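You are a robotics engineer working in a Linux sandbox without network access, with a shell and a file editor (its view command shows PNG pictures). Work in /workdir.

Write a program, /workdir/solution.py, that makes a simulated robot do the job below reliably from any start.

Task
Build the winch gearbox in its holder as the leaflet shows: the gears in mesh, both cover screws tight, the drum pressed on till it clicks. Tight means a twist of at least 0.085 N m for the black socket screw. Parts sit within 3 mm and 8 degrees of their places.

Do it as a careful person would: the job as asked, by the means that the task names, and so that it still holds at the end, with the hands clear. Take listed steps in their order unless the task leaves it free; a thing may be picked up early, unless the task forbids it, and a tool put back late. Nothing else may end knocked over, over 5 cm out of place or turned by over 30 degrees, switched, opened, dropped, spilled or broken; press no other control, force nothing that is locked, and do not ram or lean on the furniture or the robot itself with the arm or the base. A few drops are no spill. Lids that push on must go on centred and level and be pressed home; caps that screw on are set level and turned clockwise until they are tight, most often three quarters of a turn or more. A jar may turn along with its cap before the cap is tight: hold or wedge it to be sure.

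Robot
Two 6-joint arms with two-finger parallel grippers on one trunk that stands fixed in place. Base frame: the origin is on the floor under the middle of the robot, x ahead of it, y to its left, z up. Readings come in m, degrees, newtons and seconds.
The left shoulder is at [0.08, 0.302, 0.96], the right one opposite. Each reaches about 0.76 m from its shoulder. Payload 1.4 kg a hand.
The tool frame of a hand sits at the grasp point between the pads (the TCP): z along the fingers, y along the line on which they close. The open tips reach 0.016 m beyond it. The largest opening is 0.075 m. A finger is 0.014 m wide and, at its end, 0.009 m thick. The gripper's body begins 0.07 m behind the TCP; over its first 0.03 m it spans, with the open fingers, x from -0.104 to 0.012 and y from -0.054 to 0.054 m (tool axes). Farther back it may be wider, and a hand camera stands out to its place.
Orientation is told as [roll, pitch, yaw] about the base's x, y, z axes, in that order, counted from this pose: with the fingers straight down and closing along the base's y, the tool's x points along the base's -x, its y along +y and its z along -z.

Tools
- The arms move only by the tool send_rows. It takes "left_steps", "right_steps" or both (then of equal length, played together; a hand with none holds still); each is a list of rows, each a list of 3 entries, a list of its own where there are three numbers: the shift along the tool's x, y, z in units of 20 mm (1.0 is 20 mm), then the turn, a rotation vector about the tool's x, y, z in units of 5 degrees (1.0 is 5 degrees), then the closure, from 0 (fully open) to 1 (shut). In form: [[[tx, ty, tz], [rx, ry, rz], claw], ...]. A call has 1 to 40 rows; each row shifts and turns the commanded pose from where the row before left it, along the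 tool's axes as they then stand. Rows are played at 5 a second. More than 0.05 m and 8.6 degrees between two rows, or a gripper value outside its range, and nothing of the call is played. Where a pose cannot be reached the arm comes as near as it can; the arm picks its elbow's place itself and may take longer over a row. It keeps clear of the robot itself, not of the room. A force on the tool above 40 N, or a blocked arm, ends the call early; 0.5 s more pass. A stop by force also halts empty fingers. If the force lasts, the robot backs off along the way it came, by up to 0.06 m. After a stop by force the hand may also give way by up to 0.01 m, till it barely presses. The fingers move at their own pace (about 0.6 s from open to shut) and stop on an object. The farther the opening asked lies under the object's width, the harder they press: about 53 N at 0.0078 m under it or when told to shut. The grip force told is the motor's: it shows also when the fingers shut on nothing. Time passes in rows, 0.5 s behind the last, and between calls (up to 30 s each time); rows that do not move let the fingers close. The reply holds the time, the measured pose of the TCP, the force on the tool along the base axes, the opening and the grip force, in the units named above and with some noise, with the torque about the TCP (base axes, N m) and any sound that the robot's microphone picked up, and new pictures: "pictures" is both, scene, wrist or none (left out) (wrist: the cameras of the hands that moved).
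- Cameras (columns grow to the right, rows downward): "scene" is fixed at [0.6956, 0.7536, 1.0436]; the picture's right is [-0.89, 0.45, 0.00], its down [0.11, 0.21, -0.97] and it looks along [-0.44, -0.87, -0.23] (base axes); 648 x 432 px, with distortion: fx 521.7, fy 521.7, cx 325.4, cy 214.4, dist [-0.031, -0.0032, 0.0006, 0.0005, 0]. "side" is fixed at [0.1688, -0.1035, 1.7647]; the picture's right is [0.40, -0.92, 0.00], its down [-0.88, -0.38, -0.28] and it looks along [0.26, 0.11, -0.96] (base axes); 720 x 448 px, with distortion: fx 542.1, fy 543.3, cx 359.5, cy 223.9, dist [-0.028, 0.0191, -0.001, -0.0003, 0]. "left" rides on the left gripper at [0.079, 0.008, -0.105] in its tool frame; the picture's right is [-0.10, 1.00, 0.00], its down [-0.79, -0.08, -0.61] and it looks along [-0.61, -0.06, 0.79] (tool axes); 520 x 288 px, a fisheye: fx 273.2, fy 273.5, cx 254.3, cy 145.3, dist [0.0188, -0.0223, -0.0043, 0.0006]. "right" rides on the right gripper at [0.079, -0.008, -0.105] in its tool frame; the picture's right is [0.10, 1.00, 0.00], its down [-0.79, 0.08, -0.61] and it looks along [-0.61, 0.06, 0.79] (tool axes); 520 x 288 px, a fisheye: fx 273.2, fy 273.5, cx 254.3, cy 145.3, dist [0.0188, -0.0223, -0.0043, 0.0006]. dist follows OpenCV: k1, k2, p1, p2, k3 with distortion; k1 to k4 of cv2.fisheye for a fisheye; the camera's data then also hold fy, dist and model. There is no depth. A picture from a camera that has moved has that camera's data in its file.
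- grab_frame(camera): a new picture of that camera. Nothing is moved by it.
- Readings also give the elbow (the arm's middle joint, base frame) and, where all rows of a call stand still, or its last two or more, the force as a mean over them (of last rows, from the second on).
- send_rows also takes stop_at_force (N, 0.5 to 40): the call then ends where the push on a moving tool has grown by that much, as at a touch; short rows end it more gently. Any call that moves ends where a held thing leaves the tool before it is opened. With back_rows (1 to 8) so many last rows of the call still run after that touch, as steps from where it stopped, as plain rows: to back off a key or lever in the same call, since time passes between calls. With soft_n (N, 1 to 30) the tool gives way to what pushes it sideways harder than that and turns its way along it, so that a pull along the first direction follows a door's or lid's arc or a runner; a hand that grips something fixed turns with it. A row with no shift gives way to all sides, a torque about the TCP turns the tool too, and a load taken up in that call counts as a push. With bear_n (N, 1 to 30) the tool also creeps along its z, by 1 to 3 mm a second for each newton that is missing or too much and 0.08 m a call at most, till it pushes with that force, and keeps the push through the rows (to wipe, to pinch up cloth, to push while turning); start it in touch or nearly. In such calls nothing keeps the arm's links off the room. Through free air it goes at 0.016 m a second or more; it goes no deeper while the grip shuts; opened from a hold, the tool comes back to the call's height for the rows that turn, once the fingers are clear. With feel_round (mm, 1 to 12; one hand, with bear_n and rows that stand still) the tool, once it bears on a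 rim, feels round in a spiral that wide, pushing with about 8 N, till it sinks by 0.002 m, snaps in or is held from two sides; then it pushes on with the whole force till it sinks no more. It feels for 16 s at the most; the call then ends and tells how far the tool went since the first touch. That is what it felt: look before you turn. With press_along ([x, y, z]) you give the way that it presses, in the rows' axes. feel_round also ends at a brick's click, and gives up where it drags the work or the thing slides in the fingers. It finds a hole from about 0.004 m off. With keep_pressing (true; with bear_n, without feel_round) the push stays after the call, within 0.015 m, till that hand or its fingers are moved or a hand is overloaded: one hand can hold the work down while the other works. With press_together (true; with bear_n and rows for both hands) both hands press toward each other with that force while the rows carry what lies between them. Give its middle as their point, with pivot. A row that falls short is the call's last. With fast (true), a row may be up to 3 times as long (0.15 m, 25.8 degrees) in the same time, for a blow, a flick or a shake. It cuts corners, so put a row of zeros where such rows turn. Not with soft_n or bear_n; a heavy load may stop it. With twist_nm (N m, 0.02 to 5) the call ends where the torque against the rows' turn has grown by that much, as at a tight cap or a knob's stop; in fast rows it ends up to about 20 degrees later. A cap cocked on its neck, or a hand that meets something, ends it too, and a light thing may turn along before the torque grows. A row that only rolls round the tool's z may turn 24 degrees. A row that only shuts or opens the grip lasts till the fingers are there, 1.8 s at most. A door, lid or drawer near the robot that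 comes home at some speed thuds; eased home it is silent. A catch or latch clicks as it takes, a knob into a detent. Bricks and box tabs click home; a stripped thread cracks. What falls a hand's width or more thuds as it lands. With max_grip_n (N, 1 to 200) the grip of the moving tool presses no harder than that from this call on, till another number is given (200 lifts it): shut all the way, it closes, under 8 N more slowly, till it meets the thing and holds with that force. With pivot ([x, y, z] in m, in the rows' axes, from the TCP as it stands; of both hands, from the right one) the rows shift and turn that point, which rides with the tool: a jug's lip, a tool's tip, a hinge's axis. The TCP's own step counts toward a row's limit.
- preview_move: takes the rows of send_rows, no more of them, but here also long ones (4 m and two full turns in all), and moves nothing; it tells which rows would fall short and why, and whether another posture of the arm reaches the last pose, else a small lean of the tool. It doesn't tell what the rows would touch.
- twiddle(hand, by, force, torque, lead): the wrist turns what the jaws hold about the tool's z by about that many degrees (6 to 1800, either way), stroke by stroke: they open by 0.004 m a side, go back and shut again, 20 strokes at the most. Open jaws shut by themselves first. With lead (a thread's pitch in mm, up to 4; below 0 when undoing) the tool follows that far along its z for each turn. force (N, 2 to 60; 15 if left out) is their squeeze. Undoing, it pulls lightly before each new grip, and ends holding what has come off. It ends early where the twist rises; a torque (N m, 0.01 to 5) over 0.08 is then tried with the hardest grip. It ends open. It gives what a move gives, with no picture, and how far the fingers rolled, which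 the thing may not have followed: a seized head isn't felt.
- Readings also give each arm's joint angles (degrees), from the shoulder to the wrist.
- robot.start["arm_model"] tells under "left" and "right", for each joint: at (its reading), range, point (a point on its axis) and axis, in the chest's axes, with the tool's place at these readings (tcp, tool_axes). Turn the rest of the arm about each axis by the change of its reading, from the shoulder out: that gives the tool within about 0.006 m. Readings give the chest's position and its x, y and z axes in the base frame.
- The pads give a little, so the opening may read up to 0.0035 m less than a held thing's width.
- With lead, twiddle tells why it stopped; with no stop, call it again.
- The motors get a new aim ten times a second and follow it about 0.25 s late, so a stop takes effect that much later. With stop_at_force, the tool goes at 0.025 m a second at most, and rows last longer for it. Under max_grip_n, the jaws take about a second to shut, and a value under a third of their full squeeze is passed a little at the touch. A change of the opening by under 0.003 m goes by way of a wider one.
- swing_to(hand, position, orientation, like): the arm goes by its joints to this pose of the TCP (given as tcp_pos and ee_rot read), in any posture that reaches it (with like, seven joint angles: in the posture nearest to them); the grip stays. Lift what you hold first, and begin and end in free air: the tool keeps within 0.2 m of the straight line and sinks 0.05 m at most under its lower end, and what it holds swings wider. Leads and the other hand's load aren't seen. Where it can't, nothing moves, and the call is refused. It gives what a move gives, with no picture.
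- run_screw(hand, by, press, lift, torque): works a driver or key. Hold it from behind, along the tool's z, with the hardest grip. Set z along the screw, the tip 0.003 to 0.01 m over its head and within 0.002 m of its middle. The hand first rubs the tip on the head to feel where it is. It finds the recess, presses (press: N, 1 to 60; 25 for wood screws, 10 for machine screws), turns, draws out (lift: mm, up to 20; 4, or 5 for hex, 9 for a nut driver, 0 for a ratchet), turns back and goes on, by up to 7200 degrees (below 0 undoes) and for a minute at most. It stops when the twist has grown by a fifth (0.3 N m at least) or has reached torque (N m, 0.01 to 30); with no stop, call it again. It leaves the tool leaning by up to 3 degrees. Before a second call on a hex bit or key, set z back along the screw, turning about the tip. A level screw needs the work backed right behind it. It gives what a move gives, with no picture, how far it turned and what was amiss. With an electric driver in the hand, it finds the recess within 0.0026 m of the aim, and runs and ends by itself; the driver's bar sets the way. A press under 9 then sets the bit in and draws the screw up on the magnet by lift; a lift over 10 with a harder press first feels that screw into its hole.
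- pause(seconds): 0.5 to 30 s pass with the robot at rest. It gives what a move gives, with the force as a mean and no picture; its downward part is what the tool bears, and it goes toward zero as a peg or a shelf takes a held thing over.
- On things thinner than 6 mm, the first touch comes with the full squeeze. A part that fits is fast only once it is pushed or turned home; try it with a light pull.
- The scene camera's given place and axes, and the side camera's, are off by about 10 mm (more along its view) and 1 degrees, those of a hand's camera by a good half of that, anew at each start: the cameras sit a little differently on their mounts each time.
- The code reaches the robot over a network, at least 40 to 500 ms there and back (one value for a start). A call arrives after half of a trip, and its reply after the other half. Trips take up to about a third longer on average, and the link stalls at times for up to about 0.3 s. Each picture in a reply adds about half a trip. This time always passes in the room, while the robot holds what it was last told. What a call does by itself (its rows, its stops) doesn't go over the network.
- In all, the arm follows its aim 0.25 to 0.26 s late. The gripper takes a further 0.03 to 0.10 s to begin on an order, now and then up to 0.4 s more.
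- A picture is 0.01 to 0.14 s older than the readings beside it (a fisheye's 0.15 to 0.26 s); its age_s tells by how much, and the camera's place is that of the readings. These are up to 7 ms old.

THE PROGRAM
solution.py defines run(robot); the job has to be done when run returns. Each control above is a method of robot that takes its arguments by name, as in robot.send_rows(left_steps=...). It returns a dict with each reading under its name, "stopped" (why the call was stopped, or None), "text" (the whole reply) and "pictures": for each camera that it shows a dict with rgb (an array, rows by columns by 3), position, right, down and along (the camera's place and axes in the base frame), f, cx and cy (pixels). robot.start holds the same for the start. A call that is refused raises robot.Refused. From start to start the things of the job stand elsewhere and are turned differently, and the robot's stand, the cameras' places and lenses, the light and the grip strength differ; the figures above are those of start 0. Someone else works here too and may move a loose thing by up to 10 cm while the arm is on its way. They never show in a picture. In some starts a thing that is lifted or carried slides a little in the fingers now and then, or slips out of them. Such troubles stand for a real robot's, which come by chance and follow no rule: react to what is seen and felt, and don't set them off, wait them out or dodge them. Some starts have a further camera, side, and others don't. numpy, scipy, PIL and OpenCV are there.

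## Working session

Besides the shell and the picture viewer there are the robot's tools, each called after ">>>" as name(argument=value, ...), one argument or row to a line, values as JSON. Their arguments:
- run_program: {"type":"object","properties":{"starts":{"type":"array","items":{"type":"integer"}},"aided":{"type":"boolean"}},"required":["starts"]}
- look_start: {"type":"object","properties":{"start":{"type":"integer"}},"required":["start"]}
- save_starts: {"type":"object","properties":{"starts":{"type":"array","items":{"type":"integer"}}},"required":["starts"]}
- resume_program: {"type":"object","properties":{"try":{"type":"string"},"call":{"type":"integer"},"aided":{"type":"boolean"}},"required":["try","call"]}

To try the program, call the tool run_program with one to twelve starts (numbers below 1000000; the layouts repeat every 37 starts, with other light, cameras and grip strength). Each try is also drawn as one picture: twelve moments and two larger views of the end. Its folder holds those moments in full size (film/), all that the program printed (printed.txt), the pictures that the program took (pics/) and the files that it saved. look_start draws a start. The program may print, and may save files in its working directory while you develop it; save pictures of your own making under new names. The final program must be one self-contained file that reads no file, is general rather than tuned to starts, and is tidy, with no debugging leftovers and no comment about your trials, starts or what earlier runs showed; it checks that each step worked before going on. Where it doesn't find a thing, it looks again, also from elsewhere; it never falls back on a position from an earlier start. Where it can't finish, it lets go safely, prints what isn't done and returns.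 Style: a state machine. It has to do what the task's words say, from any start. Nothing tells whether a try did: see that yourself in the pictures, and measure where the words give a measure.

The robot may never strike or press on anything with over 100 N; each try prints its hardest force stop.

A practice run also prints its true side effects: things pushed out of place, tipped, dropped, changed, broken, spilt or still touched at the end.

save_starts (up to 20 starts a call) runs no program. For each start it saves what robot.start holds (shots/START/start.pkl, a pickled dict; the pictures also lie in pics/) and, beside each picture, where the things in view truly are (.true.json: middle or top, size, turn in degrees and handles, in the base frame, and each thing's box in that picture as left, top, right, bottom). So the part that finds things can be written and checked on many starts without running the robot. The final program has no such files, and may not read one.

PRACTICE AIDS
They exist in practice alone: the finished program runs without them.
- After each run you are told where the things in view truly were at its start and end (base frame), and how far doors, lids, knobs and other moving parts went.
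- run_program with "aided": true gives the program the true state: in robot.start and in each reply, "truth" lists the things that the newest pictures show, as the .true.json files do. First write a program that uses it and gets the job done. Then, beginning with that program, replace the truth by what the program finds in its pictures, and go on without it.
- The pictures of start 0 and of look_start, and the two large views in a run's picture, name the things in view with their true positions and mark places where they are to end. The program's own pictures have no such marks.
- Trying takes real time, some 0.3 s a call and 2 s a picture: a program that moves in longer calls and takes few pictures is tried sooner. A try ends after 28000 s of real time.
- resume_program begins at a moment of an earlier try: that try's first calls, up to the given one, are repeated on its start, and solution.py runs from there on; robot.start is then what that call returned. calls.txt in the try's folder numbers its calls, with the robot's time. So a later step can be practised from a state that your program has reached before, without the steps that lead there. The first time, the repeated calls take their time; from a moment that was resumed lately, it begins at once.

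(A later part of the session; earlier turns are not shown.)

```bash
cd /workdir && cat src/c_arm.py src/d_shapes.py src/e_relief.py
```

```text
# --------------------------------------------------------------------------
# The arms
# --------------------------------------------------------------------------

UPPER_ARM, FOREARM, WRIST_LINK = 0.264, 0.2522, 0.074
WRIST_IN_TOOL = np.array([-0.044, 0.0, -0.1663])
ELBOW_CRANK = 13.76
BEAM_CORNER = np.array([0.14, 0.85])        # x and z of the front top edge of the robot's trunk
HAND_BALLS = np.array([[0.073, 0, -0.122, 0.039], [-0.036, 0, -0.049, 0.09]])


def arm_base(hand):
    return np.array([0.06, 0.3 * SIDE[hand], 0.96])


def posture(hand, pose):
    """Points on the six joint axes, those axes, and how far the pose is within reach.

    The last is a length: the least of what is left of the arm's stretch, of the room before
    the trunk and of the joints' ranges, with a degree counted as two millimetres.
    """
    base, wrist, fingers = arm_base(hand), pose @ WRIST_IN_TOOL, pose.R[:, 2]
    out = unit(at(wrist - base, 0))
    pitch = np.array([-out[1], out[0], 0.0])
    link = unit(fingers - pitch * (fingers @ pitch))
    shoulder, knuckle = base + 0.02 * out, wrist - WRIST_LINK * link
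    span = norm(knuckle - shoulder)
    reach = min(span, UPPER_ARM + FOREARM - 1e-5)
    upper = (np.arctan2((knuckle - shoulder) @ out, knuckle[2] - shoulder[2])
             - np.arccos(min(1, (UPPER_ARM ** 2 + reach ** 2 - FOREARM ** 2) / (2 * UPPER_ARM * reach))))
    bend = np.arccos((reach ** 2 - UPPER_ARM ** 2 - FOREARM ** 2) / (2 * UPPER_ARM * FOREARM))
    elbow = shoulder + UPPER_ARM * (np.sin(upper) * out + np.cos(upper) * UP)
    swivel = np.cross(pitch, link)
    elbow_angle = np.degrees(bend) + ELBOW_CRANK
    wrist_angle = wrap(np.degrees(np.arctan2(link @ out, link[2]) - upper) - elbow_angle)
    roll_angle = np.degrees(np.arccos(np.clip(swivel @ pose.R[:, 0], -1, 1)))
    beam = norm(np.maximum((pose @ HAND_BALLS[:, :3])[:, ::2] - BEAM_CORNER, 0)) - HAND_BALLS[:, 3]
    spare = min(UPPER_ARM + FOREARM - span, beam.min(),
                2 * MM * min(170 - elbow_angle, 88 - abs(wrist_angle), 118 - roll_angle))
    return (np.array([base, shoulder, elbow, knuckle, wrist, wrist]),
            np.array([UP, pitch, pitch, pitch, swivel, fingers]), spare)


class Correction:
    """Maps the pose that an arm reads to its true pose over the mat; learnt from pictures.

    Its terms are six joint offsets, the sag of four joints under their load, and a small
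    turn and shift of the tool and a shift of the base.
    """
    MEAN = np.r_[np.zeros(6), np.radians([0.02, 0.15, 0.5, 0.4]), np.zeros(9)]
    SIGMA = np.r_[np.radians([0.5, 0.5, 0.8, 1.6, 1.5, 1.5, 0.03, 0.12, 0.2, 0.3, 0.35, 0.35, 0.35]),
                  np.array([1.5, 1.5, 1.5, 20, 20, 2]) * MM]
    SCATTER = np.diag(np.square(np.r_[np.radians([0.28] * 3), [1.0 * MM] * 3]))

    def __init__(self, hand):
        self.hand = hand
        self.terms = self.MEAN.copy()
        self.covariance = np.diag(self.SIGMA ** 2)
        self.count = 0
        self.latest = None

    def model(self, read):
        """The true pose by the terms alone, and how it changes with them."""
        points, axes, _ = posture(self.hand, read)
        masses = ((1.0, (points[1] + points[2]) / 2), (1.0, (points[2] + points[3]) / 2),
                  (0.45, 0.3 * points[3] + 0.7 * points[4]), (0.4, points[4]),
                  (0.7, read @ np.array([-0.04, 0, -0.1])))
        loads = np.array([sum(axes[j] @ np.cross(c - points[j], -9.81 * m * UP) for m, c in masses[j - 1:])
                          for j in range(1, 5)])
        angles = self.terms[:6] + np.r_[0, self.terms[6:10] * loads, 0]
        pose = read @ Pose(self.terms[13:16], turn(self.terms[10:13]))
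        for point, axis, angle in zip(points[::-1], axes[::-1], angles[::-1]):
            R = turn(axis * angle)
            pose = Pose(point - R @ point, R) @ pose
        joints = np.r_[axes.T, np.cross(axes, pose.p - points).T]
        tool = np.kron(np.eye(2), pose.R)
        return pose.shifted(self.terms[16:]), np.c_[joints, joints[:, 1:5] * loads, tool, np.eye(6)[:, 3:]]

    def true(self, read):
        pose = self.model(read)[0]
        if self.latest is None:
            return pose
        where, rest = self.latest
        away = norm(read.p - where.p) + angle_between(read.R, where.R) * 2 * MM
        return pose.nudged(rest * np.exp(-(away / 0.06) ** 2))

    def read(self, true):
        """The reading at which the tool truly has this pose."""
        pose = true
        for _ in range(4):
            pose = pose.nudged(true.minus(self.true(pose)))
        return pose

    def doubt(self, read):
        J = self.model(read)[1]
        return J @ self.covariance @ J.T + self.SCATTER

    def learn(self, read, seen, covariance):
        pose, J = self.model(read)
        spread = J @ self.covariance @ J.T + self.SCATTER + covariance
        miss = seen.minus(pose)
        surprise = miss @ np.linalg.solve(spread, miss)
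        gain = self.covariance @ J.T @ np.linalg.inv(spread * max(1, surprise / 15))
        self.terms = self.terms + gain @ miss
        self.covariance = self.covariance - gain @ J @ self.covariance
        self.count += 1
        self.latest = read, seen.minus(self.model(read)[0])


class Arm:
    """One arm with its gripper and camera. All poses given to it and by it are true poses."""

    def __init__(self, robot, hand):
        self.robot, self.hand = robot, hand
        self.correction = Correction(hand)
        self.reply = robot.start
        self.aim = self.reading()
        self.claw = 0.0
        picture = robot.start['pictures'][hand]
        self.nominal = self.reading().inv() @ camera_pose(picture)
        self.nominal.p = np.array([0.079, 0.008 * SIDE[hand], -0.105])
        self.mount = None

    def value(self, name):
        return self.reply[f'{self.hand}_{name}']

    def reading(self):
        roll, pitch, yaw = self.value('ee_rot')
        return Pose(self.value('tcp_pos'), attitude(yaw, -pitch, roll))

    @property
    def pose(self):
        return self.correction.true(self.reading())

    @property
    def width(self):
        return self.value('gripper_width')

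    @property
    def force(self):
        return np.array(self.reply.get(f'{self.hand}_mean force', self.value('wrist_force')))

    def spare(self, pose):
        return posture(self.hand, self.correction.read(pose))[2]

    def rows(self, start, goal, step, swing=8.0):
        """Rows that lead straight from one commanded pose to another."""
        local = start.inv() @ goal
        twist = rotvec(local.R)
        count = int(np.ceil(max(norm(local.p) / step, np.degrees(norm(twist)) / swing, 1e-6)))
        return [[(turn(-twist * k / count) @ local.p / count / 0.02).tolist(),
                 (np.degrees(twist) / count / 5).tolist(), self.claw] for k in range(count)]

    def still(self, count):
        return [[[0, 0, 0], [0, 0, 0], self.claw]] * count

    def send(self, rows, aim=None, **options):
        """Plays rows. aim is where they leave the command, if they all run as told."""
        for k in range(0, len(rows), 40):
            self.reply = self.robot.send_rows(**{f'{self.hand}_steps': rows[k:k + 40]}, **options)
            if self.reply['stopped']:
                break
        lost = aim is None or self.reply['stopped'] or 'out of reach' in self.reply['text']
        self.aim = self.reading() if lost else aim
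        return self.reply

    def move(self, *poses, step=0.03, settle=0, **options):
        """Goes through the poses on straight lines, in free air."""
        rows, aim = [], self.aim
        for pose in poses:
            goal = self.correction.read(pose)
            rows += self.rows(aim, goal, step)
            aim = goal
        reply = self.send(rows + self.still(settle), aim, **options)
        now = self.reading()
        self.aim = self.aim.toward(now, 0.2 if norm(self.aim.p - now.p) < 4 * MM else 0.8)
        return reply

    def shift(self, way, step=2 * MM, settle=0, **options):
        """Goes on by this way from where the command stands."""
        now = self.reading()
        true = self.correction.true(now)
        aim = self.aim.nudged(self.correction.read(true.shifted(way)).minus(now))
        return self.send(self.rows(self.aim, aim, step) + self.still(settle), aim, **options)

    def trim(self, pose, within=0.5 * MM, tries=3):
        """Takes out what the joints' friction has left of the way to the pose."""
        goal = self.correction.read(pose)
        for _ in range(tries):
            miss = goal.minus(self.reading())
            if norm(miss[3:]) < within and norm(miss[:3]) < np.radians(0.7):
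                break
            aim = self.aim.nudged(miss * np.r_[[0.5] * 3, [0.8] * 3])
            self.send(self.rows(self.aim, aim, 0.01), aim)
            self.aim = aim

    def set_opening(self, width, **options):
        self.claw = float(np.clip(1 - width / OPENING, 0, 1))
        return self.send(self.still(2), self.aim, **options)

    def snap(self):
        return self.robot.grab_frame(camera=self.hand)['pictures'][self.hand]

    def look(self, picture=None):
        """A picture with the camera's true pose. What it tells is learnt by the correction."""
        picture = picture or self.snap()
        read = camera_pose(picture) @ self.nominal.inv()
        tool = self.correction.true(read)
        shot = Shot(picture, tool @ self.mount)
        shot.hidden = gripper_mask(shot, tool, self.width)
        lever = np.eye(6)
        lever[3:, :3] = np.cross(np.eye(3), shot.pose.p - tool.p).T
        doubt = lever @ self.correction.doubt(read) @ lever.T
        found = locate_on_grid(shot, 2.5 * np.sqrt(np.diag(doubt)))
        if found:
            shot.pose, covariance = found
            shot.located = True
            back = np.linalg.inv(lever)
            self.correction.learn(read, shot.pose @ self.mount.inv(), back @ covariance @ back.T)
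        shot.tool = shot.pose @ self.mount.inv()
        return shot


# --------------------------------------------------------------------------
# The shapes of the parts, and fitting them to pictures
# --------------------------------------------------------------------------

CORNERS = np.array([[-1, -1], [-1, 1], [1, 1], [1, -1]])


def ring(radius, z, count=24, centre=(0.0, 0.0)):
    """Points and tangents on a level circle."""
    a = np.arange(count) * 2 * np.pi / count
    return (at(centre, z) + radius * np.c_[np.cos(a), np.sin(a), 0 * a], np.c_[-np.sin(a), np.cos(a), 0 * a])


def line(a, b, count=8):
    """Points and tangents on a straight edge, without its ends."""
    a, b = np.array(a, float), np.array(b, float)
    return a + (b - a) * np.linspace(0.1, 0.9, count)[:, None], np.tile(unit(b - a), (count, 1))


def box(half, low, high, centre=(0.0, 0.0)):
    """The corners of an upright box."""
    return np.array([at(centre + corner * half, z) for corner in CORNERS for z in (low, high)])


def joined(edges):
    return np.concatenate([e[0] for e in edges]), np.concatenate([e[1] for e in edges])


class Round:
    """A part that is round about its upright axis, given in millimetres from its foot.

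    steps are its cylinders (radius, bottom, top); teeth reach beyond those named in toothed.
    """

    def __init__(self, steps, bore=0.0, toothed=()):
        self.steps = np.array(steps, float) * MM
        self.bore = bore * MM
        self.outer = self.steps.copy()
        self.outer[list(toothed), 0] += 1.5 * MM
        self.height = self.steps[-1, 2]
        self.radius = self.outer[:, 0].max()

    def outline(self, eye):
        """The edges seen from eye, all in the part's own frame."""
        edges = [ring(self.bore, self.height)] if self.bore else []
        for r, low, high in self.steps:
            edges += [ring(r, z, 24 if r < 0.012 else 48) for z in (low, high)]
            for side in (-1, 1):
                a = np.arctan2(eye[1], eye[0]) + side * np.arccos(min(1, r / norm(eye[:2])))
                flank = r * np.array([np.cos(a), np.sin(a)])
                edges.append(line(at(flank, low), at(flank, high), 1 + int((high - low) / (1.2 * MM))))
        points, tangents = joined(edges)
        d = eye - points
        seen = np.ones(len(points), bool)
        for r, low, high in self.steps:
            t0, t1 = np.sort([(z - points[:, 2]) / d[:, 2] for z in (low + 0.05 * MM, high - 0.05 * MM)], 0)
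            t0 = np.maximum(t0, 0)
            t = np.clip(-(points * d)[:, :2].sum(1) / norm(d[:, :2]) ** 2, t0, t1)
            seen &= (t1 <= t0) | (norm((points + t[:, None] * d)[:, :2]) > r - 0.05 * MM)
        return points[seen], tangents[seen]

    def solids(self):
        """Points on each of its cylinders."""
        return [np.r_[ring(r, low)[0], ring(r, high)[0]] for r, low, high in self.outer]


# The case, in a frame on the table under its middle; its length runs along y.
CASE_HALF = np.array([27, 66]) * MM
FLOOR, POST_TOP = 16 * MM, 42 * MM
POST_HALF, POST_SPAN = 14 * MM, np.array([51, 65]) * MM
IN, MID, OUT = 38 * MM, 8 * MM, -22 * MM
SCREW_HOLES = (58 * MM, -58 * MM)
CASE_SOLIDS = [box(CASE_HALF, 4 * MM, FLOOR)] + [
    box((POST_HALF, np.ptp(POST_SPAN) / 2), FLOOR, POST_TOP, (0, s * POST_SPAN.mean())) for s in (-1, 1)]
HOLDER = box((37 * MM, 87 * MM), 0, 12 * MM)

# The block with the shafts and the key, and the cover's rest, in frames of the same kind.
BLOCK_HALF, BLOCK_TOP, HOLE_FLOOR = np.array([26, 104]) * MM, 24 * MM, 8 * MM
BLOCK_HOLES, KEY_HOLE = np.array([85, 51, 17, -17, -51]) * MM, -85 * MM
BLOCK = box(BLOCK_HALF, 0, BLOCK_TOP)
KEY_HANDLE = box((34 * MM, 8 * MM), 78 * MM, 94 * MM, (0, KEY_HOLE))
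REST_TOP = 10 * MM
REST_BARS = [box((32 * MM, 5 * MM), 0, REST_TOP, (0, y)) for y in (-43 * MM, 43 * MM)]


class Cover:
    """The clear plate, in a frame under its middle with the case's axes."""
    height = 6 * MM
    radius = norm(CASE_HALF)

    def outline(self, eye):
        edges = [ring(3.3 * MM, self.height, 12, (0, y)) for y in (IN, MID, OUT) + SCREW_HOLES]
        for a, b in zip(CORNERS * CASE_HALF, np.roll(CORNERS, 1, 0) * CASE_HALF):
            facing = (eye[:2] - a) @ (a + b) > 0
            edges.append(line(at(a, self.height * (not facing)), at(b, self.height * (not facing)),
                              int(norm(a - b) / (2.5 * MM))))
        return joined(edges)

    def solids(self):
        return [box(CASE_HALF, 0, self.height)]


SHAPES = {
    'bush': Round([(5.7, 0, 8), (8.4, 8, 13.5)], bore=3.1),
    'short shaft': Round([(3, 0, 43)]),
    'long shaft': Round([(3, 0, 58)]),
    'spacer': Round([(5.5, 0, 9)], bore=3.2),
    'orange gear': Round([(22.5, 0, 9), (7.5, 9, 18)], bore=3.1, toothed=(0, 1)),
    'pinion': Round([(7.5, 0, 9), (5.4, 9, 18)], bore=3.0, toothed=(0,)),
    'blue gear': Round([(22.5, 0, 9)], bore=3.1, toothed=(0,)),
    'cover': Cover(),
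    'screw': Round([(2.8, 0, 10), (4.8, 10, 16)]),
    'drum': Round([(15, 0, 2), (8.5, 2, 20), (15, 20, 22)]),
}


def case_outline(eye):
    w = CASE_HALF[0]
    edges = [ring(6 * MM, FLOOR, centre=(0, y)) for y in (IN, MID, OUT)]
    edges += [ring(2.75 * MM, POST_TOP, 16, (0, y)) for y in SCREW_HOLES]
    for s in (-1, 1):
        edges.append(line([s * w, -0.05, FLOOR], [s * w, 0.05, FLOOR], 30))
        for y in POST_SPAN * s:
            edges.append(line([-POST_HALF, y, POST_TOP], [POST_HALF, y, POST_TOP], 12))
        for x in (-POST_HALF, POST_HALF):
            edges.append(line([x, s * POST_SPAN[0], POST_TOP], [x, s * POST_SPAN[1], POST_TOP]))
    return joined(edges)


def block_outline(eye):
    corners = [at(corner * BLOCK_HALF, BLOCK_TOP) for corner in CORNERS]
    edges = [line(a, b, int(norm(a - b) / (4 * MM))) for a, b in zip(corners, np.roll(corners, 1, 0))]
    return joined(edges + [ring(3.3 * MM, BLOCK_TOP, 12, (0, y)) for y in BLOCK_HOLES])


def freedom(turns=(0, 0, 0), shifts=(0, 0, 0), axes=np.eye(3)):
    """Covariance of a pose that may be off by these degrees and millimetres along the axes."""
    B = np.kron(np.eye(2), axes)
    return B @ np.diag(np.square(np.r_[np.radians(turns), np.array(shifts) * MM] + 1e-6)) @ B.T


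def align(shot, outline, pose, covariance, search=0):
    """The pose that lays an outline on the picture's edges, and the share of it found there.

    With search, the best of the shifts up to that many sigmas is taken as the start.
    """
    def edges_at(pose):
        points, tangents = outline(pose.inv() @ shot.pose.p)
        points = pose @ points
        uv, normals = shot.across(points, tangents @ pose.R.T)
        seen = shot.shows(uv)
        points, uv, normals = points[seen], uv[seen], normals[seen]
        slope = np.array([((shot.project(points + d * 1e-5) - uv) * normals).sum(1) for d in np.eye(3)]).T / 1e-5
        return uv, normals, np.c_[np.cross(points - pose.p, slope), slope]

    prior, stiffness = pose, np.linalg.inv(covariance)
    uv, normals, J = edges_at(pose)
    if len(uv) < 12:
        return pose, 0.0
    if search:
        pose = pose.shifted(best_shift(shot, pose, outline, covariance[3:, 3:] * search ** 2))
    for reach in (3, 2, 1.5, 1.5):
        uv, normals, J = edges_at(pose)
        if len(uv) < 12:
            return pose, 0.0
        offset, contrast = shot.edges(uv, normals, reach)
        weight = 4 * np.clip(contrast / 12, 0, 1) ** 2 / (1 + (offset * 3 / reach) ** 2) ** 2
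        H = (J.T * weight) @ J + stiffness
        pose = pose.nudged(np.linalg.solve(H, J.T @ (weight * offset) - stiffness @ pose.minus(prior)))
    return pose, float(np.mean((abs(offset) < 0.7) * np.clip(contrast / 10, 0, 1)))


def best_shift(shot, pose, outline, spread):
    """The shift within the ellipsoid spread at which the outline meets the most contrast."""
    points, tangents = outline(pose.inv() @ shot.pose.p)
    points = pose @ points
    normals = shot.across(points, tangents @ pose.R.T)[1]
    sizes, axes = np.linalg.eigh(spread)
    pixel = norm(pose.p - shot.pose.p) / shot.focal[0]
    counts = np.minimum(np.ceil(np.sqrt(sizes[1:]) / pixel / 1.2), 14).astype(int)
    grid = np.stack(np.meshgrid(*(np.linspace(-1, 1, 2 * n + 1) for n in counts)), -1).reshape(-1, 2)
    grid = grid[norm(grid) <= 1]
    shifts = (grid * np.sqrt(sizes[1:])) @ axes[:, 1:].T
    uv = shot.project(points + shifts[:, None])
    contrast = norm(sample(shot.rgb, uv + normals) - sample(shot.rgb, uv - normals))
    merit = (np.sqrt(np.minimum(contrast, 60)) * shot.shows(uv)).mean(1)
    return shifts[np.argmax(merit * (1 - 0.1 * norm(grid) ** 2))]
# --------------------------------------------------------------------------
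# Room for the gripper
# --------------------------------------------------------------------------

# What each finger touches with: boxes of (lower end, upper end, front, thickness), tool frame.
FINGER_BOXES = np.array([[15.8, 4.3, -6.5, 9.3], [4.3, -11.2, -33, 10.3], [-11.2, -13.4, -33, 16],
                         [-13.4, -33, -54, 18.3], [-33, -47, -83, 24], [-47, -70, -104, 27]]) * MM
HEEL = np.array([7.5, 0, 15.8]) * MM        # the fingertips' corner toward the camera
BODY_BOXES = np.array([[[-104, -54, -100], [12, 54, -70]], [[-80, -36, -200], [-8, 36, -100]],
                       [[0, -14, -135], [80, 14, -112]], [[68, -24, -142], [95, 24, -100]],
                       [[95, -24, -142], [110, 24, -112]]]) * MM


def box_skin(low, high, step):
    """Points on the faces of a box."""
    counts = np.ceil((np.array(high) - low) / step).astype(int) + 1
    index = np.indices(counts).reshape(3, -1).T
    index = index[((index == 0) | (index == counts - 1)).any(1)]
    return low + index * (np.array(high) - low) / (counts - 1)


@functools.lru_cache(maxsize=None)
def gripper_skin(width):
    """Points on the gripper at this opening."""
    half = width / 2
    finger = [box_skin([front, half, top], [HEEL[0], half + thick, end], 4 * MM if end > -0.02 else 7 * MM)
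              for end, top, front, thick in FINGER_BOXES]
    finger = np.concatenate(finger)
    return np.concatenate([finger, finger * [1, -1, 1]] + [box_skin(*b, 9 * MM) for b in BODY_BOXES])


@functools.lru_cache(maxsize=None)
def headroom(width):
    """The room that each point of gripper_skin is to keep under it."""
    return np.interp(-gripper_skin(width)[:, 2], np.array([-5, -4, 30, 70]) * MM, np.array([0, 1.5, 3, 8]) * MM)


def tips_at(point, R, ahead):
    """The tool's pose with the fingertips' heel level with point, and so far behind it."""
    return Pose(point + unit(at(R[:, 0], 0)) * ahead - R @ HEEL, R)


class Relief:
    """The height of everything on the table, in cells of a millimetre."""
    CORNER, SIZE = np.array([0.0, -0.55]), (900, 1150)
    MARGINS = (1, 2, 3, 5, 8, 12)

    def __init__(self, ground, solids):
        """ground is a coarser map of heights in millimetres; solids are sets of points."""
        heights = cv2.resize(ground, self.SIZE[::-1], interpolation=cv2.INTER_NEAREST)
        layer = np.zeros_like(heights)
        for points in sorted(solids, key=lambda points: points[:, 2].max()):
            cells = np.rint((points[:, :2] - self.CORNER)[:, ::-1] / MM * 8).astype(np.int32)
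            cv2.fillConvexPoly(layer, cv2.convexHull(cells), round((points[:, 2].max() - TABLE) / MM), shift=3)
        self.layers = {m: cv2.dilate(np.maximum(heights, layer), disc(m)) for m in self.MARGINS}

    def under(self, points, margin):
        cells = np.rint((points[..., :2] - self.CORNER) / MM).astype(int)
        rows, columns = (np.clip(cells[..., k], 0, self.SIZE[k] - 1) for k in (0, 1))
        return TABLE + self.layers[margin][rows, columns] * MM

    def room(self, pose, *widths):
        """Millimetres that the gripper has to its sides at this pose, at each opening; 0 if none."""
        points = pose @ np.concatenate([gripper_skin(w) for w in widths])
        points[:, 2] -= np.concatenate([headroom(w) for w in widths])
        room = 0
        for margin in self.MARGINS:
            if (points[:, 2] < self.under(points, margin)).any():
                break
            room = margin
        return room

    def lift(self, points):
        """How far the points have to rise to pass over everything."""
        return (self.under(points, self.MARGINS[-1]) - points[..., 2]).max()

    def seen(self, eye, points):
        """The share of the points to which the eye has a clear line."""
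        way = np.arange(6, 90, 3)[:, None, None] * MM
        lines = points + unit(eye - points) * way
        return np.mean((lines[..., 2] > self.under(lines, 1) - MM).all(0))
```

```bash
cd /workdir && cat src/f_bench.py dev/harness.py dev/det.py /tmp/t.py mk.sh
```

```text
# --------------------------------------------------------------------------
# Finding what is on the table
# --------------------------------------------------------------------------

WOOD = ('beech', 'table', 'bronze')
DARK = ('black', 'grey')
STEEL = ('grey', 'white', 'black', 'glass')
COLOURS_OF = {'bush': ('bronze',), 'short shaft': STEEL, 'long shaft': STEEL, 'spacer': DARK,
              'orange gear': ('orange',), 'pinion': ('white',), 'blue gear': ('blue',),
              'cover': ('glass',), 'screw': DARK, 'drum': ('red',)}
CELL = 2 * MM
CELLS = np.stack(np.meshgrid(*(c + (np.arange(n // 2) + 0.5) * CELL for c, n in zip(Relief.CORNER, Relief.SIZE)),
                             [0.0], indexing='ij'), -1)[:, :, 0]


def cell_of(points):
    return tuple(np.clip(((points[..., :2] - Relief.CORNER) / CELL).astype(int), 0, np.array(CELLS.shape[:2]) - 1).T)


class Thing:
    """A part of the gearbox, and where it is."""

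    def __init__(self, kind, pose):
        self.kind, self.pose = kind, pose
        self.shape = SHAPES[kind]

    def solids(self):
        return [self.pose @ solid for solid in self.shape.solids()]

    @property
    def middle(self):
        return self.pose @ at((0, 0), self.shape.height / 2)

    @property
    def lying(self):
        return self.pose.R[2, 2] < 0.7

    def bearings(self):
        """Itself, and the ways in which it could lie on its side at the same place."""
        things = [self]
        if self.kind == 'screw':
            for yaw in range(0, 360, 30):
                R = spin(yaw) @ turn([0, np.radians(75), 0])
                things.append(Thing(self.kind, Pose(self.pose.p + UP * 4.7 * MM - R[:, 2] * self.shape.height / 2, R)))
        return things

    def likeness(self, shot):
        return likeness(shot, self.solids(), COLOURS_OF[self.kind])


def likeness(shot, solids, colours):
    """How well a silhouette agrees with the pixels of these colours, from 0 to 1.

    Also gives how many of its pixels are in view, and how far the colours lie off it, in pixels.
    """
    corners = shot.project(np.concatenate(solids))
    low = np.maximum(corners.min(0) - 8, 0).astype(int)
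    high = np.minimum(corners.max(0) + 9, shot.hidden.shape[::-1]).astype(int)
    if (high - low < 12).any():
        return 0.0, 0, np.zeros(2)
    crop = np.s_[low[1]:high[1], low[0]:high[0]]
    whole = shot.paint(solids)[crop]
    inside = whole & ~shot.hidden[crop]
    own = shot.coloured(colours, crop) & grown(whole, 4)
    if inside.sum() < 0.25 * whole.sum() or not (own & inside).any():
        return 0.0, inside.sum(), np.zeros(2)
    found = own | (inside & shot.coloured(STEEL, crop))
    offset = np.mean(np.nonzero(found), 1) - np.mean(np.nonzero(inside), 1)
    score = (found & inside).sum() / (found | inside).sum() * min(1, 1.6 * own[inside].mean())
    return score, inside.sum(), offset[::-1]


def agreement(shots, solids, colours):
    """The likeness in the two best of the pictures that show the solids large enough."""
    scores = [score * min(1, pixels / 60) for score, pixels, _ in (likeness(s, solids, colours) for s in shots)]
    return np.mean(sorted(scores)[-2:])


def centred(shot, thing):
    """The thing, shifted on its level till it lies on its colour in the picture."""
    for _ in range(3):
        middle = thing.middle
        way = shot.on_level(shot.project(middle) + thing.likeness(shot)[2], middle[2]) - middle
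        thing = Thing(thing.kind, thing.pose.shifted(way))
    return thing


def top_view(shots, colours, z, farthest=0.5):
    """For each of CELLS, the share of the views that show these colours at that height; -1 if none."""
    votes, total = np.zeros((2,) + CELLS.shape[:2], np.float32)
    for shot in shots:
        way = CELLS + (UP * z - shot.pose.p)
        near = (norm(way) < farthest) & (way @ shot.pose.R[:, 2] > 0.5 * norm(way))
        uv = shot.project(way[near] + shot.pose.p)
        seen = shot.shows(uv)
        near[near] = seen
        u, v = np.rint(uv[seen]).astype(int).T
        weight = norm(way[near]) ** -3
        votes[near] += weight * shot.coloured(colours)[v, u]
        total[near] += weight
    return np.where(total > 0, votes / (total + 1e-9), -1)


def find_slab(view, half):
    """The level frame of the rectangle that stands out best in a top view, and how well."""
    reach = int((norm(half) + 0.012) / CELL)
    spots = np.dstack(np.meshgrid(*[np.arange(-reach, reach + 1) * CELL] * 2, indexing='ij'))
    best = Pose([0, 0, TABLE]), 0.0
    for yaw in range(-90, 90, 3):
        beyond = (abs(spots @ spin(yaw)[:2, :2]) - half).max(2)
        inside, around = beyond < 0, (beyond > 0) & (beyond < 0.01)
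        merit = cv2.filter2D(np.maximum(view, 0), -1, np.float32(inside / inside.sum() - around / around.sum()))
        if merit.max() > best[1]:
            best = Pose(at(CELLS[np.unravel_index(merit.argmax(), merit.shape)], TABLE), spin(yaw)), merit.max()
    return best


def nearest_views(shots, points):
    """The two pictures that show the points best."""
    rated = [(shot.shows(shot.project(points)).mean(), norm(shot.pose.p - points.mean(0)), shot) for shot in shots]
    return [shot for share, _, shot in sorted(rated, key=lambda r: r[1] / (r[0] ** 2 + 1e-6))[:2] if share > 0.5]


def fit_slab(shots, outline, pose, turns=(0, 180)):
    """The best fit of an outline near a rough pose, which may be the wrong way round."""
    fits = []
    for yaw in turns:
        fit, shares = Pose(pose.p, spin(yaw) @ pose.R), [0.0]
        for k, shot in enumerate(nearest_views(shots, pose @ outline(UP)[0])):
            fit, share = align(shot, outline, fit, freedom((0, 0, 2), (3, 3, 0)), 0 if k else 2.5)
            shares.append(share)
        fits.append((fit, np.mean(shares[1:] or shares)))
    return max(fits, key=lambda fit: fit[1])


def find_case(shots):
    pose, merit = find_slab(top_view(shots, ('purple',), TABLE + FLOOR, 0.35), CASE_HALF)
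    if merit < 0.3:
        return None
    pose, share = fit_slab(shots, case_outline, pose)
    filled = max(likeness(shot, [pose @ solid for solid in CASE_SOLIDS], ('purple',))[0] for shot in shots)
    return pose if share > 0.5 and filled > 0.8 else None


def covers(pose, half, point):
    return (abs((pose.inv() @ point)[:2]) < half).all()


class Bench:
    """The table as far as it is known: the case, the parts, and all that is in the way."""

    def __init__(self):
        self.case = self.block = self.rest = None
        self.loose, self.fitted = [], []
        self.ground = np.zeros(CELLS.shape[:2], np.uint8)
        self.mat = self.bare = np.zeros(CELLS.shape[:2], bool)

    def fixtures(self):
        stem = box((5 * MM, 5 * MM), 0, 80 * MM, (0, KEY_HOLE))
        groups = ((self.case, CASE_SOLIDS + [HOLDER]), (self.block, [BLOCK, stem, KEY_HANDLE]), (self.rest, REST_BARS))
        return [pose @ solid for pose, solids in groups if pose for solid in solids]

    def relief(self, without=None):
        things = [thing for thing in self.loose + self.fitted if thing is not without]
        return Relief(self.ground, self.fixtures() + [solid for thing in things for solid in thing.solids()])

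    def of_kind(self, kind):
        return [thing for thing in self.loose if thing.kind == kind]

    def read(self, shots, wanted):
        """Takes in a round of pictures. wanted are the kinds of the parts that are not fitted yet."""
        self.read_ground(shots)
        self.read_block(shots)
        self.loose = self.sight_cover(shots) if 'cover' in wanted else []
        self.loose += self.sightings(shots, wanted)

    def read_block(self, shots):
        """The block is found by the red key that stands at one of its ends."""
        key = find_slab(top_view(shots, ('red',), TABLE + KEY_HANDLE[:, 2].mean()), KEY_HANDLE.max(0)[:2] - (0, KEY_HOLE))[0]
        guesses = [key @ Pose([0, 0, 0], spin(yaw + half)) @ Pose([0, -KEY_HOLE, 0])
                   for yaw in (-6, -3, 0, 3, 6) for half in (0, 180)]
        fits = [fit_slab(shots, block_outline, guess, (0,)) for guess in guesses + [self.block] if guess]
        pose, share = max(fits, key=lambda fit: fit[1] + agreement(shots, [fit[0] @ BLOCK], WOOD))
        self.merit = share, agreement(shots, [pose @ BLOCK], WOOD)
        if share > 0.25:
            self.block = pose

    def shafts_in_block(self, shots):
        """A rating for each length of shaft in each hole of the block."""
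        for y in BLOCK_HOLES:
            things = [Thing(kind, Pose(self.block @ at((0, y), HOLE_FLOOR))) for kind in ('short shaft', 'long shaft')]
            scores = [agreement(shots, [t.pose @ box((2.6 * MM,) * 2, BLOCK_TOP - HOLE_FLOOR, t.shape.height)], STEEL)
                      for t in things]
            for thing, score in zip(things, scores):
                if max(scores) > 0.08:
                    yield 0.6 + 2 * score - sum(scores) / 1.5, thing

    def sight_cover(self, shots):
        """The cover, on its rest or flat on the table."""
        found = []
        for z in (REST_TOP, 0) if self.rest else (REST_TOP,):
            pose, merit = find_slab(top_view(shots, ('glass',), TABLE + z + 4 * MM), CASE_HALF)
            if merit > 0.3:
                found.append(fit_slab(shots, SHAPES['cover'].outline, pose.shifted(UP * z)))
        if not found:
            return []
        pose = max(found, key=lambda fit: fit[1])[0]
        if pose.p[2] > TABLE + REST_TOP / 2:
            self.rest = pose.shifted(-UP * REST_TOP)
        return [Thing('cover', pose)]

    def read_ground(self, shots):
        """Maps the mat, the bare table, and the height of the large things that stand on it.

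        Dark things count as boxes; white ones, like the leaflet, rise away from the robot.
        """
        teal, wood, dark, white = (top_view(shots, colours, MAT) for colours in
                                   (('mat',), ('table', 'beech'), DARK, ('white',)))
        _, patches, stats, _ = cv2.connectedComponentsWithStats(np.uint8(grown(grown(teal > 0.5, -2), 4)))
        if len(stats) < 2:
            raise Trouble('the cutting mat is not in view')
        self.mat = grown(patches == 1 + stats[1:, cv2.CC_STAT_AREA].argmax(), -2)
        self.bare = self.mat | (wood > 0.3)
        near, right = np.percentile(CELLS[self.bare][:, :2], 0.3, axis=0)
        other = (teal >= 0) & (teal + wood < 0.12) & (CELLS[..., 0] > near + 0.015) & (CELLS[..., 1] > right + 0.015)
        boxes = grown(grown(other & (dark > 0.5), -9), 9)
        _, patches = cv2.connectedComponents(np.uint8(grown(grown(other & ~boxes, -7), 7)))
        slopes = (np.bincount(patches.ravel(), white.ravel() > 0.6) * CELL ** 2 > 0.003)[patches] & (patches > 0)
        depth = np.zeros(slopes.shape)
        for k in range(1, len(depth)):
            depth[k] = np.where(slopes[k] | ((teal[k] < 0) & (depth[k - 1] > 0)), depth[k - 1] + CELL, 0)
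        heights = np.maximum(np.where(depth > 0, 1.45 * depth + 8 * MM, 0), grown(boxes, 13) * 0.08)
        self.ground = np.minimum(heights / MM, 255).astype(np.uint8)

    def floor_at(self, point):
        """The height on which a part stands at this point; None where none is to be expected."""
        for cover in self.of_kind('cover'):
            if covers(cover.pose, CASE_HALF - 2 * MM, point):
                return cover.pose.p[2] + cover.shape.height
        if covers(self.case, HOLDER.max(0)[:2], point) or (self.block and covers(self.block, BLOCK_HALF, point)):
            return None
        return TABLE

    def on_table(self, thing):
        """Whether the thing has bare table around it, or stands on the cover."""
        around = ring(thing.shape.radius + 9 * MM, 0, 24, thing.middle)[0]
        return thing.pose.p[2] > TABLE + 5 * MM or self.bare[cell_of(around)].mean() > 0.45

    def blobs(self, shots, kind):
        """Places for a thing of this kind under the blobs of its colour, each with its nearest picture."""
        shape, found = SHAPES[kind], []
        floors = {TABLE} | {cover.pose.p[2] + cover.shape.height for cover in self.of_kind('cover')}
        for shot in shots:
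            mask = grown(grown(shot.coloured(COLOURS_OF[kind]), 1), -1)
            _, _, stats, centres = cv2.connectedComponentsWithStats(np.uint8(mask))
            for z in floors:
                feet = shot.on_level(centres[1:], z + shape.height / 2) - UP * shape.height / 2
                away = norm(feet - shot.pose.p)
                size = stats[1:, cv2.CC_STAT_AREA] * (away / shot.focal[0]) ** 2
                size /= shape.radius * (1.8 * shape.radius + shape.height)
                for k in np.nonzero((away < 0.42) & (size > 0.25) & (size < 2.5))[0]:
                    thing = Thing(kind, Pose(at(feet[k], z)))
                    if self.floor_at(thing.pose.p) == z and self.on_table(thing):
                        found.append((away[k] / min(size[k], 0.7), thing, shot))
        kept = []
        for _, thing, shot in sorted(found, key=lambda blob: blob[0]):
            if sum(norm(thing.pose.p - other.pose.p) < 6 * MM for other, _ in kept) < 2:
                kept.append((thing, shot))
        return kept

    def sightings(self, shots, wanted):
        """The likeliest places of the wanted parts."""
        rated = list(self.shafts_in_block(shots)) if self.block else []
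        for kind in sorted(set(wanted) - {'cover'}):
            for thing, shot in self.blobs(shots, kind):
                for bearing in thing.bearings():
                    guess = centred(shot, bearing)
                    if guess.likeness(shot)[0] > 0.35:
                        score = agreement(shots, guess.solids(), COLOURS_OF[kind])
                        rated.append((score - 0.06 * guess.lying, guess))
        found, wanted = [], list(wanted)
        self.rated = rated
        for score, thing in sorted(rated, key=lambda pair: -pair[0]):
            apart = all(norm((thing.middle - other.middle)[:2]) > thing.shape.radius + other.shape.radius
                        for other in found)
            if score > 0.35 and apart and thing.kind in wanted:
                wanted.remove(thing.kind)
                found.append(thing)
        return found




# ---- dev only ----
import pickle, sys, io, time, traceback
np.set_printoptions(precision=4, suppress=True, linewidth=200)
_G = globals()
class Rec:
    def __init__(s, robot):
        s.r = robot; s.log = [('start', {}, robot.start)]; s.Refused = robot.Refused; s.start = robot.start
        s.base = 0; s.f = open('log.pkl', 'wb'); pickle.dump(s.log[0], s.f); s.n = 0; s.t = 0; s.truth = {}
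    def __getattr__(s, n):
        def f(**k):
            try:
                o = getattr(s.r, n)(**k)
            finally:
                s.n += 1
            pickle.dump((n, k, o), s.f); s.f.flush(); s.t = o.get('t', s.t)
            if o.get('truth'): s.truth = o['truth']
            if o.get('stopped'): L('   STOP', o['stopped'][:90])
            return o
        return f
_logf = open('log.txt', 'w'); REC = None
def L(*a):
    print(f'{REC.base+REC.n:4d} {REC.t:6.1f}', *[f'{v:.2f}' if isinstance(v, (float, np.floating)) else v for v in a], file=_logf, flush=True)
def mm(v): return np.round(np.asarray(v) * 1e3, 1)
def dm(v): return np.round(np.asarray(v) * ([57.3] * 3 + [1e3] * 3), 1)
class _P(pickle.Pickler):
    def persistent_id(s, o):
        if o is REC: return 'robot'
        if isinstance(o, type) and _G.get(o.__name__) is o: return 'c:' + o.__name__
        if callable(o) and _G.get(getattr(o, '__name__', '')) is o: return 'c:' + o.__name__
        for k, v in SHAPES.items():
            if o is v: return 's:' + k
    def reducer_override(s, o):
        if not isinstance(o, type) and _G.get(type(o).__name__) is type(o) and not isinstance(o, BaseException):
            return object.__new__, (type(o),), o.__dict__
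        return NotImplemented
class _U(pickle.Unpickler):
    def persistent_load(s, k):
        return REC if k == 'robot' else _G[k[2:]] if k[0] == 'c' else SHAPES[k[2:]]
def checkpoint(state, note=''):
    n = REC.base + REC.n
    with open(f'state_{n}.pkl', 'wb') as f: _P(f).dump(state)
    L('== checkpoint', note)
def restore(run, n):
    REC.base = n
    return _U(open(f'/workdir/runs/{run}/state_{n}.pkl', 'rb')).load()
_npic = [0]
def show(s, pts=(), name='', zoom=2, box=None):
    im = np.clip((s.rgb / 255) ** 0.75 * 255, 0, 255)
    x0, y0, x1, y1 = [int(v) for v in (box if box is not None else (0, 0, 520, 288))]
    im = cv2.warpAffine(im, np.array([[zoom, 0, -x0 * zoom], [0, zoom, -y0 * zoom]], float), (int((x1 - x0) * zoom), int((y1 - y0) * zoom)), flags=cv2.INTER_CUBIC)
    im = np.ascontiguousarray(np.clip(im, 0, 255).astype(np.uint8))
    for P, col in zip(pts, [(255, 255, 0), (255, 0, 255), (0, 255, 255)] * 9):
        for q in (s.project(P).reshape(-1, 2) - [x0, y0]) * zoom: cv2.circle(im, (int(round(q[0])), int(round(q[1]))), 1 if zoom > 2.5 else 0, col, -1)
    cv2.putText(im, f'{REC.base+REC.n} {name}', (2, 12), 0, .45, (255, 255, 255))
    cv2.imwrite(f'my_{REC.base+REC.n:04d}_{_npic[0]}.png', im[..., ::-1]); _npic[0] += 1
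def drawn(s, outline, pose): return pose @ outline(pose.inv() @ s.pose.p)[0]
def zoomed(s, items, name='', half=55):
    pts = [drawn(s, o, p) for o, p in items]; c = s.project(pts[0].mean(0))
    show(s, pts, name, 165 / half, (c[0] - half, c[1] - half, c[0] + half, c[1] + half))
def run(robot):
    global REC
    REC = Rec(robot)
    try:
        dev_main(REC)
    except Exception:
        L(traceback.format_exc()); print(traceback.format_exc()[-600:])
exec(open('/workdir/dev/survey.py').read())
import time
WANT=['bush']*3+['short shaft']*2+['long shaft','spacer','orange gear','pinion','blue gear','cover','screw','screw','drum']
def anchored(run):
    import os
    f=f'/workdir/v/a{run}.pkl'
    if not os.path.exists(f):
        r,pics,T=survey_log(run); out=[]; c=np.array([t['centre'] for t in T if 'case' in t['name']][0])
        for h in HANDS:
            a=Arm(r,h); a.mount=camera_on_tool(pics[h],a.nominal,a.width)
            for p in pics[h]: a.look(p)
            S=[a.look(p) for p in pics[h]]; case=find_case(S) or Pose(c-[.01,0,0]); d=at(np.round((c-case.p)/.01)*.01,0); d[1]*=abs(d[1])<.025; print(run,h,(c-case.p)[:2]*1e3,case.yaw)
            for s in S: s.pose=s.pose.shifted(d); s.tool=s.tool.shifted(d); s.hand=h; s.__dict__.pop('labels',None)
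            out+=S
        pickle.dump(([{**s.__dict__,'rgb':s.rgb.astype(np.uint8)} for s in out],T),open(f,'wb'))
    D,T=pickle.load(open(f,'rb')); out=[]
    for d in D:
        s=Shot.__new__(Shot); s.__dict__=d; s.rgb=s.rgb.astype(np.float32); out.append(s)
    return out,T
exec(open('/workdir/dev/det.py').read())
ims=[];cr=[]
for run in [r for r in RUNS if '25' not in r]:
    S,T=anchored(run); t0=time.time(); B=Bench(); B.case=find_case(S); B.read(S,WANT)
    tt=lambda k:[t for t in T if k in t['name']]
    o=f'{run[9:]} {time.time()-t0:.0f}s {np.round(B.merit,2)}'
    for n,p in (('parts block',B.block),('gearbox cover',B.rest)):
        for t in tt(n)[:1]: o+=f' {n[-5:]} {np.round((p.p-t["centre"])[:2]*1e3,1)} {wrap(p.yaw-t["yaw"]-90):.1f}' if p else f' NO {n}'
    for th in B.loose:
        d,t=min(((norm((th.middle-t['centre'])[:2]),t) for t in T if 'centre' in t),key=lambda x:x[0])
        if th.kind!='cover' and (KINDS.get(t['name'])!=th.kind or d>.006 or th.lying):
            o+=f' | {th.kind} {int(th.lying)*'lying'} is {t["name"][-12:]} {d*1e3:.0f} {[round(float(r[0]),2) for r in B.rated if r[1] is th]}'
            s=nearest_views(S,th.middle[None])[0]; c=s.project(th.middle); cr.append(overlay(s,[(th.pose@th.shape.outline(th.pose.inv()@s.pose.p)[0][::3],(255,255,0))],zoom=3,box=(c[0]-25,c[1]-25,c[0]+25,c[1]+25)))
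    for k in set(WANT):
        if len(B.of_kind(k))<WANT.count(k): o+=' MISSING '+k
    print(o); print('     ',{k:[round(float(r[0]),2) for r in B.rated if r[1] in B.of_kind(k)] for k in ('bush','spacer','screw','pinion')})
    h=B.relief().layers[1][::-2,::-2]; ims.append(np.dstack([np.clip(h.astype(float)**.5*16,0,255)]*3).astype(np.uint8)+np.uint8(B.mat[::-1,::-1,None]*(h[...,None]==0)*[0,60,0]))
sv('/tmp/a.png',cv2.resize(tile([i[:400] for i in ims],4),None,fx=.55,fy=.55,interpolation=cv2.INTER_AREA)); cr and sv('/tmp/b.png',tile(cr,8))
#!/bin/bash
# mk.sh exp.py : dev build
cd /workdir; cat src/*.py dev/harness.py $1 > solution.py; python3 -m py_compile solution.py && echo built
```

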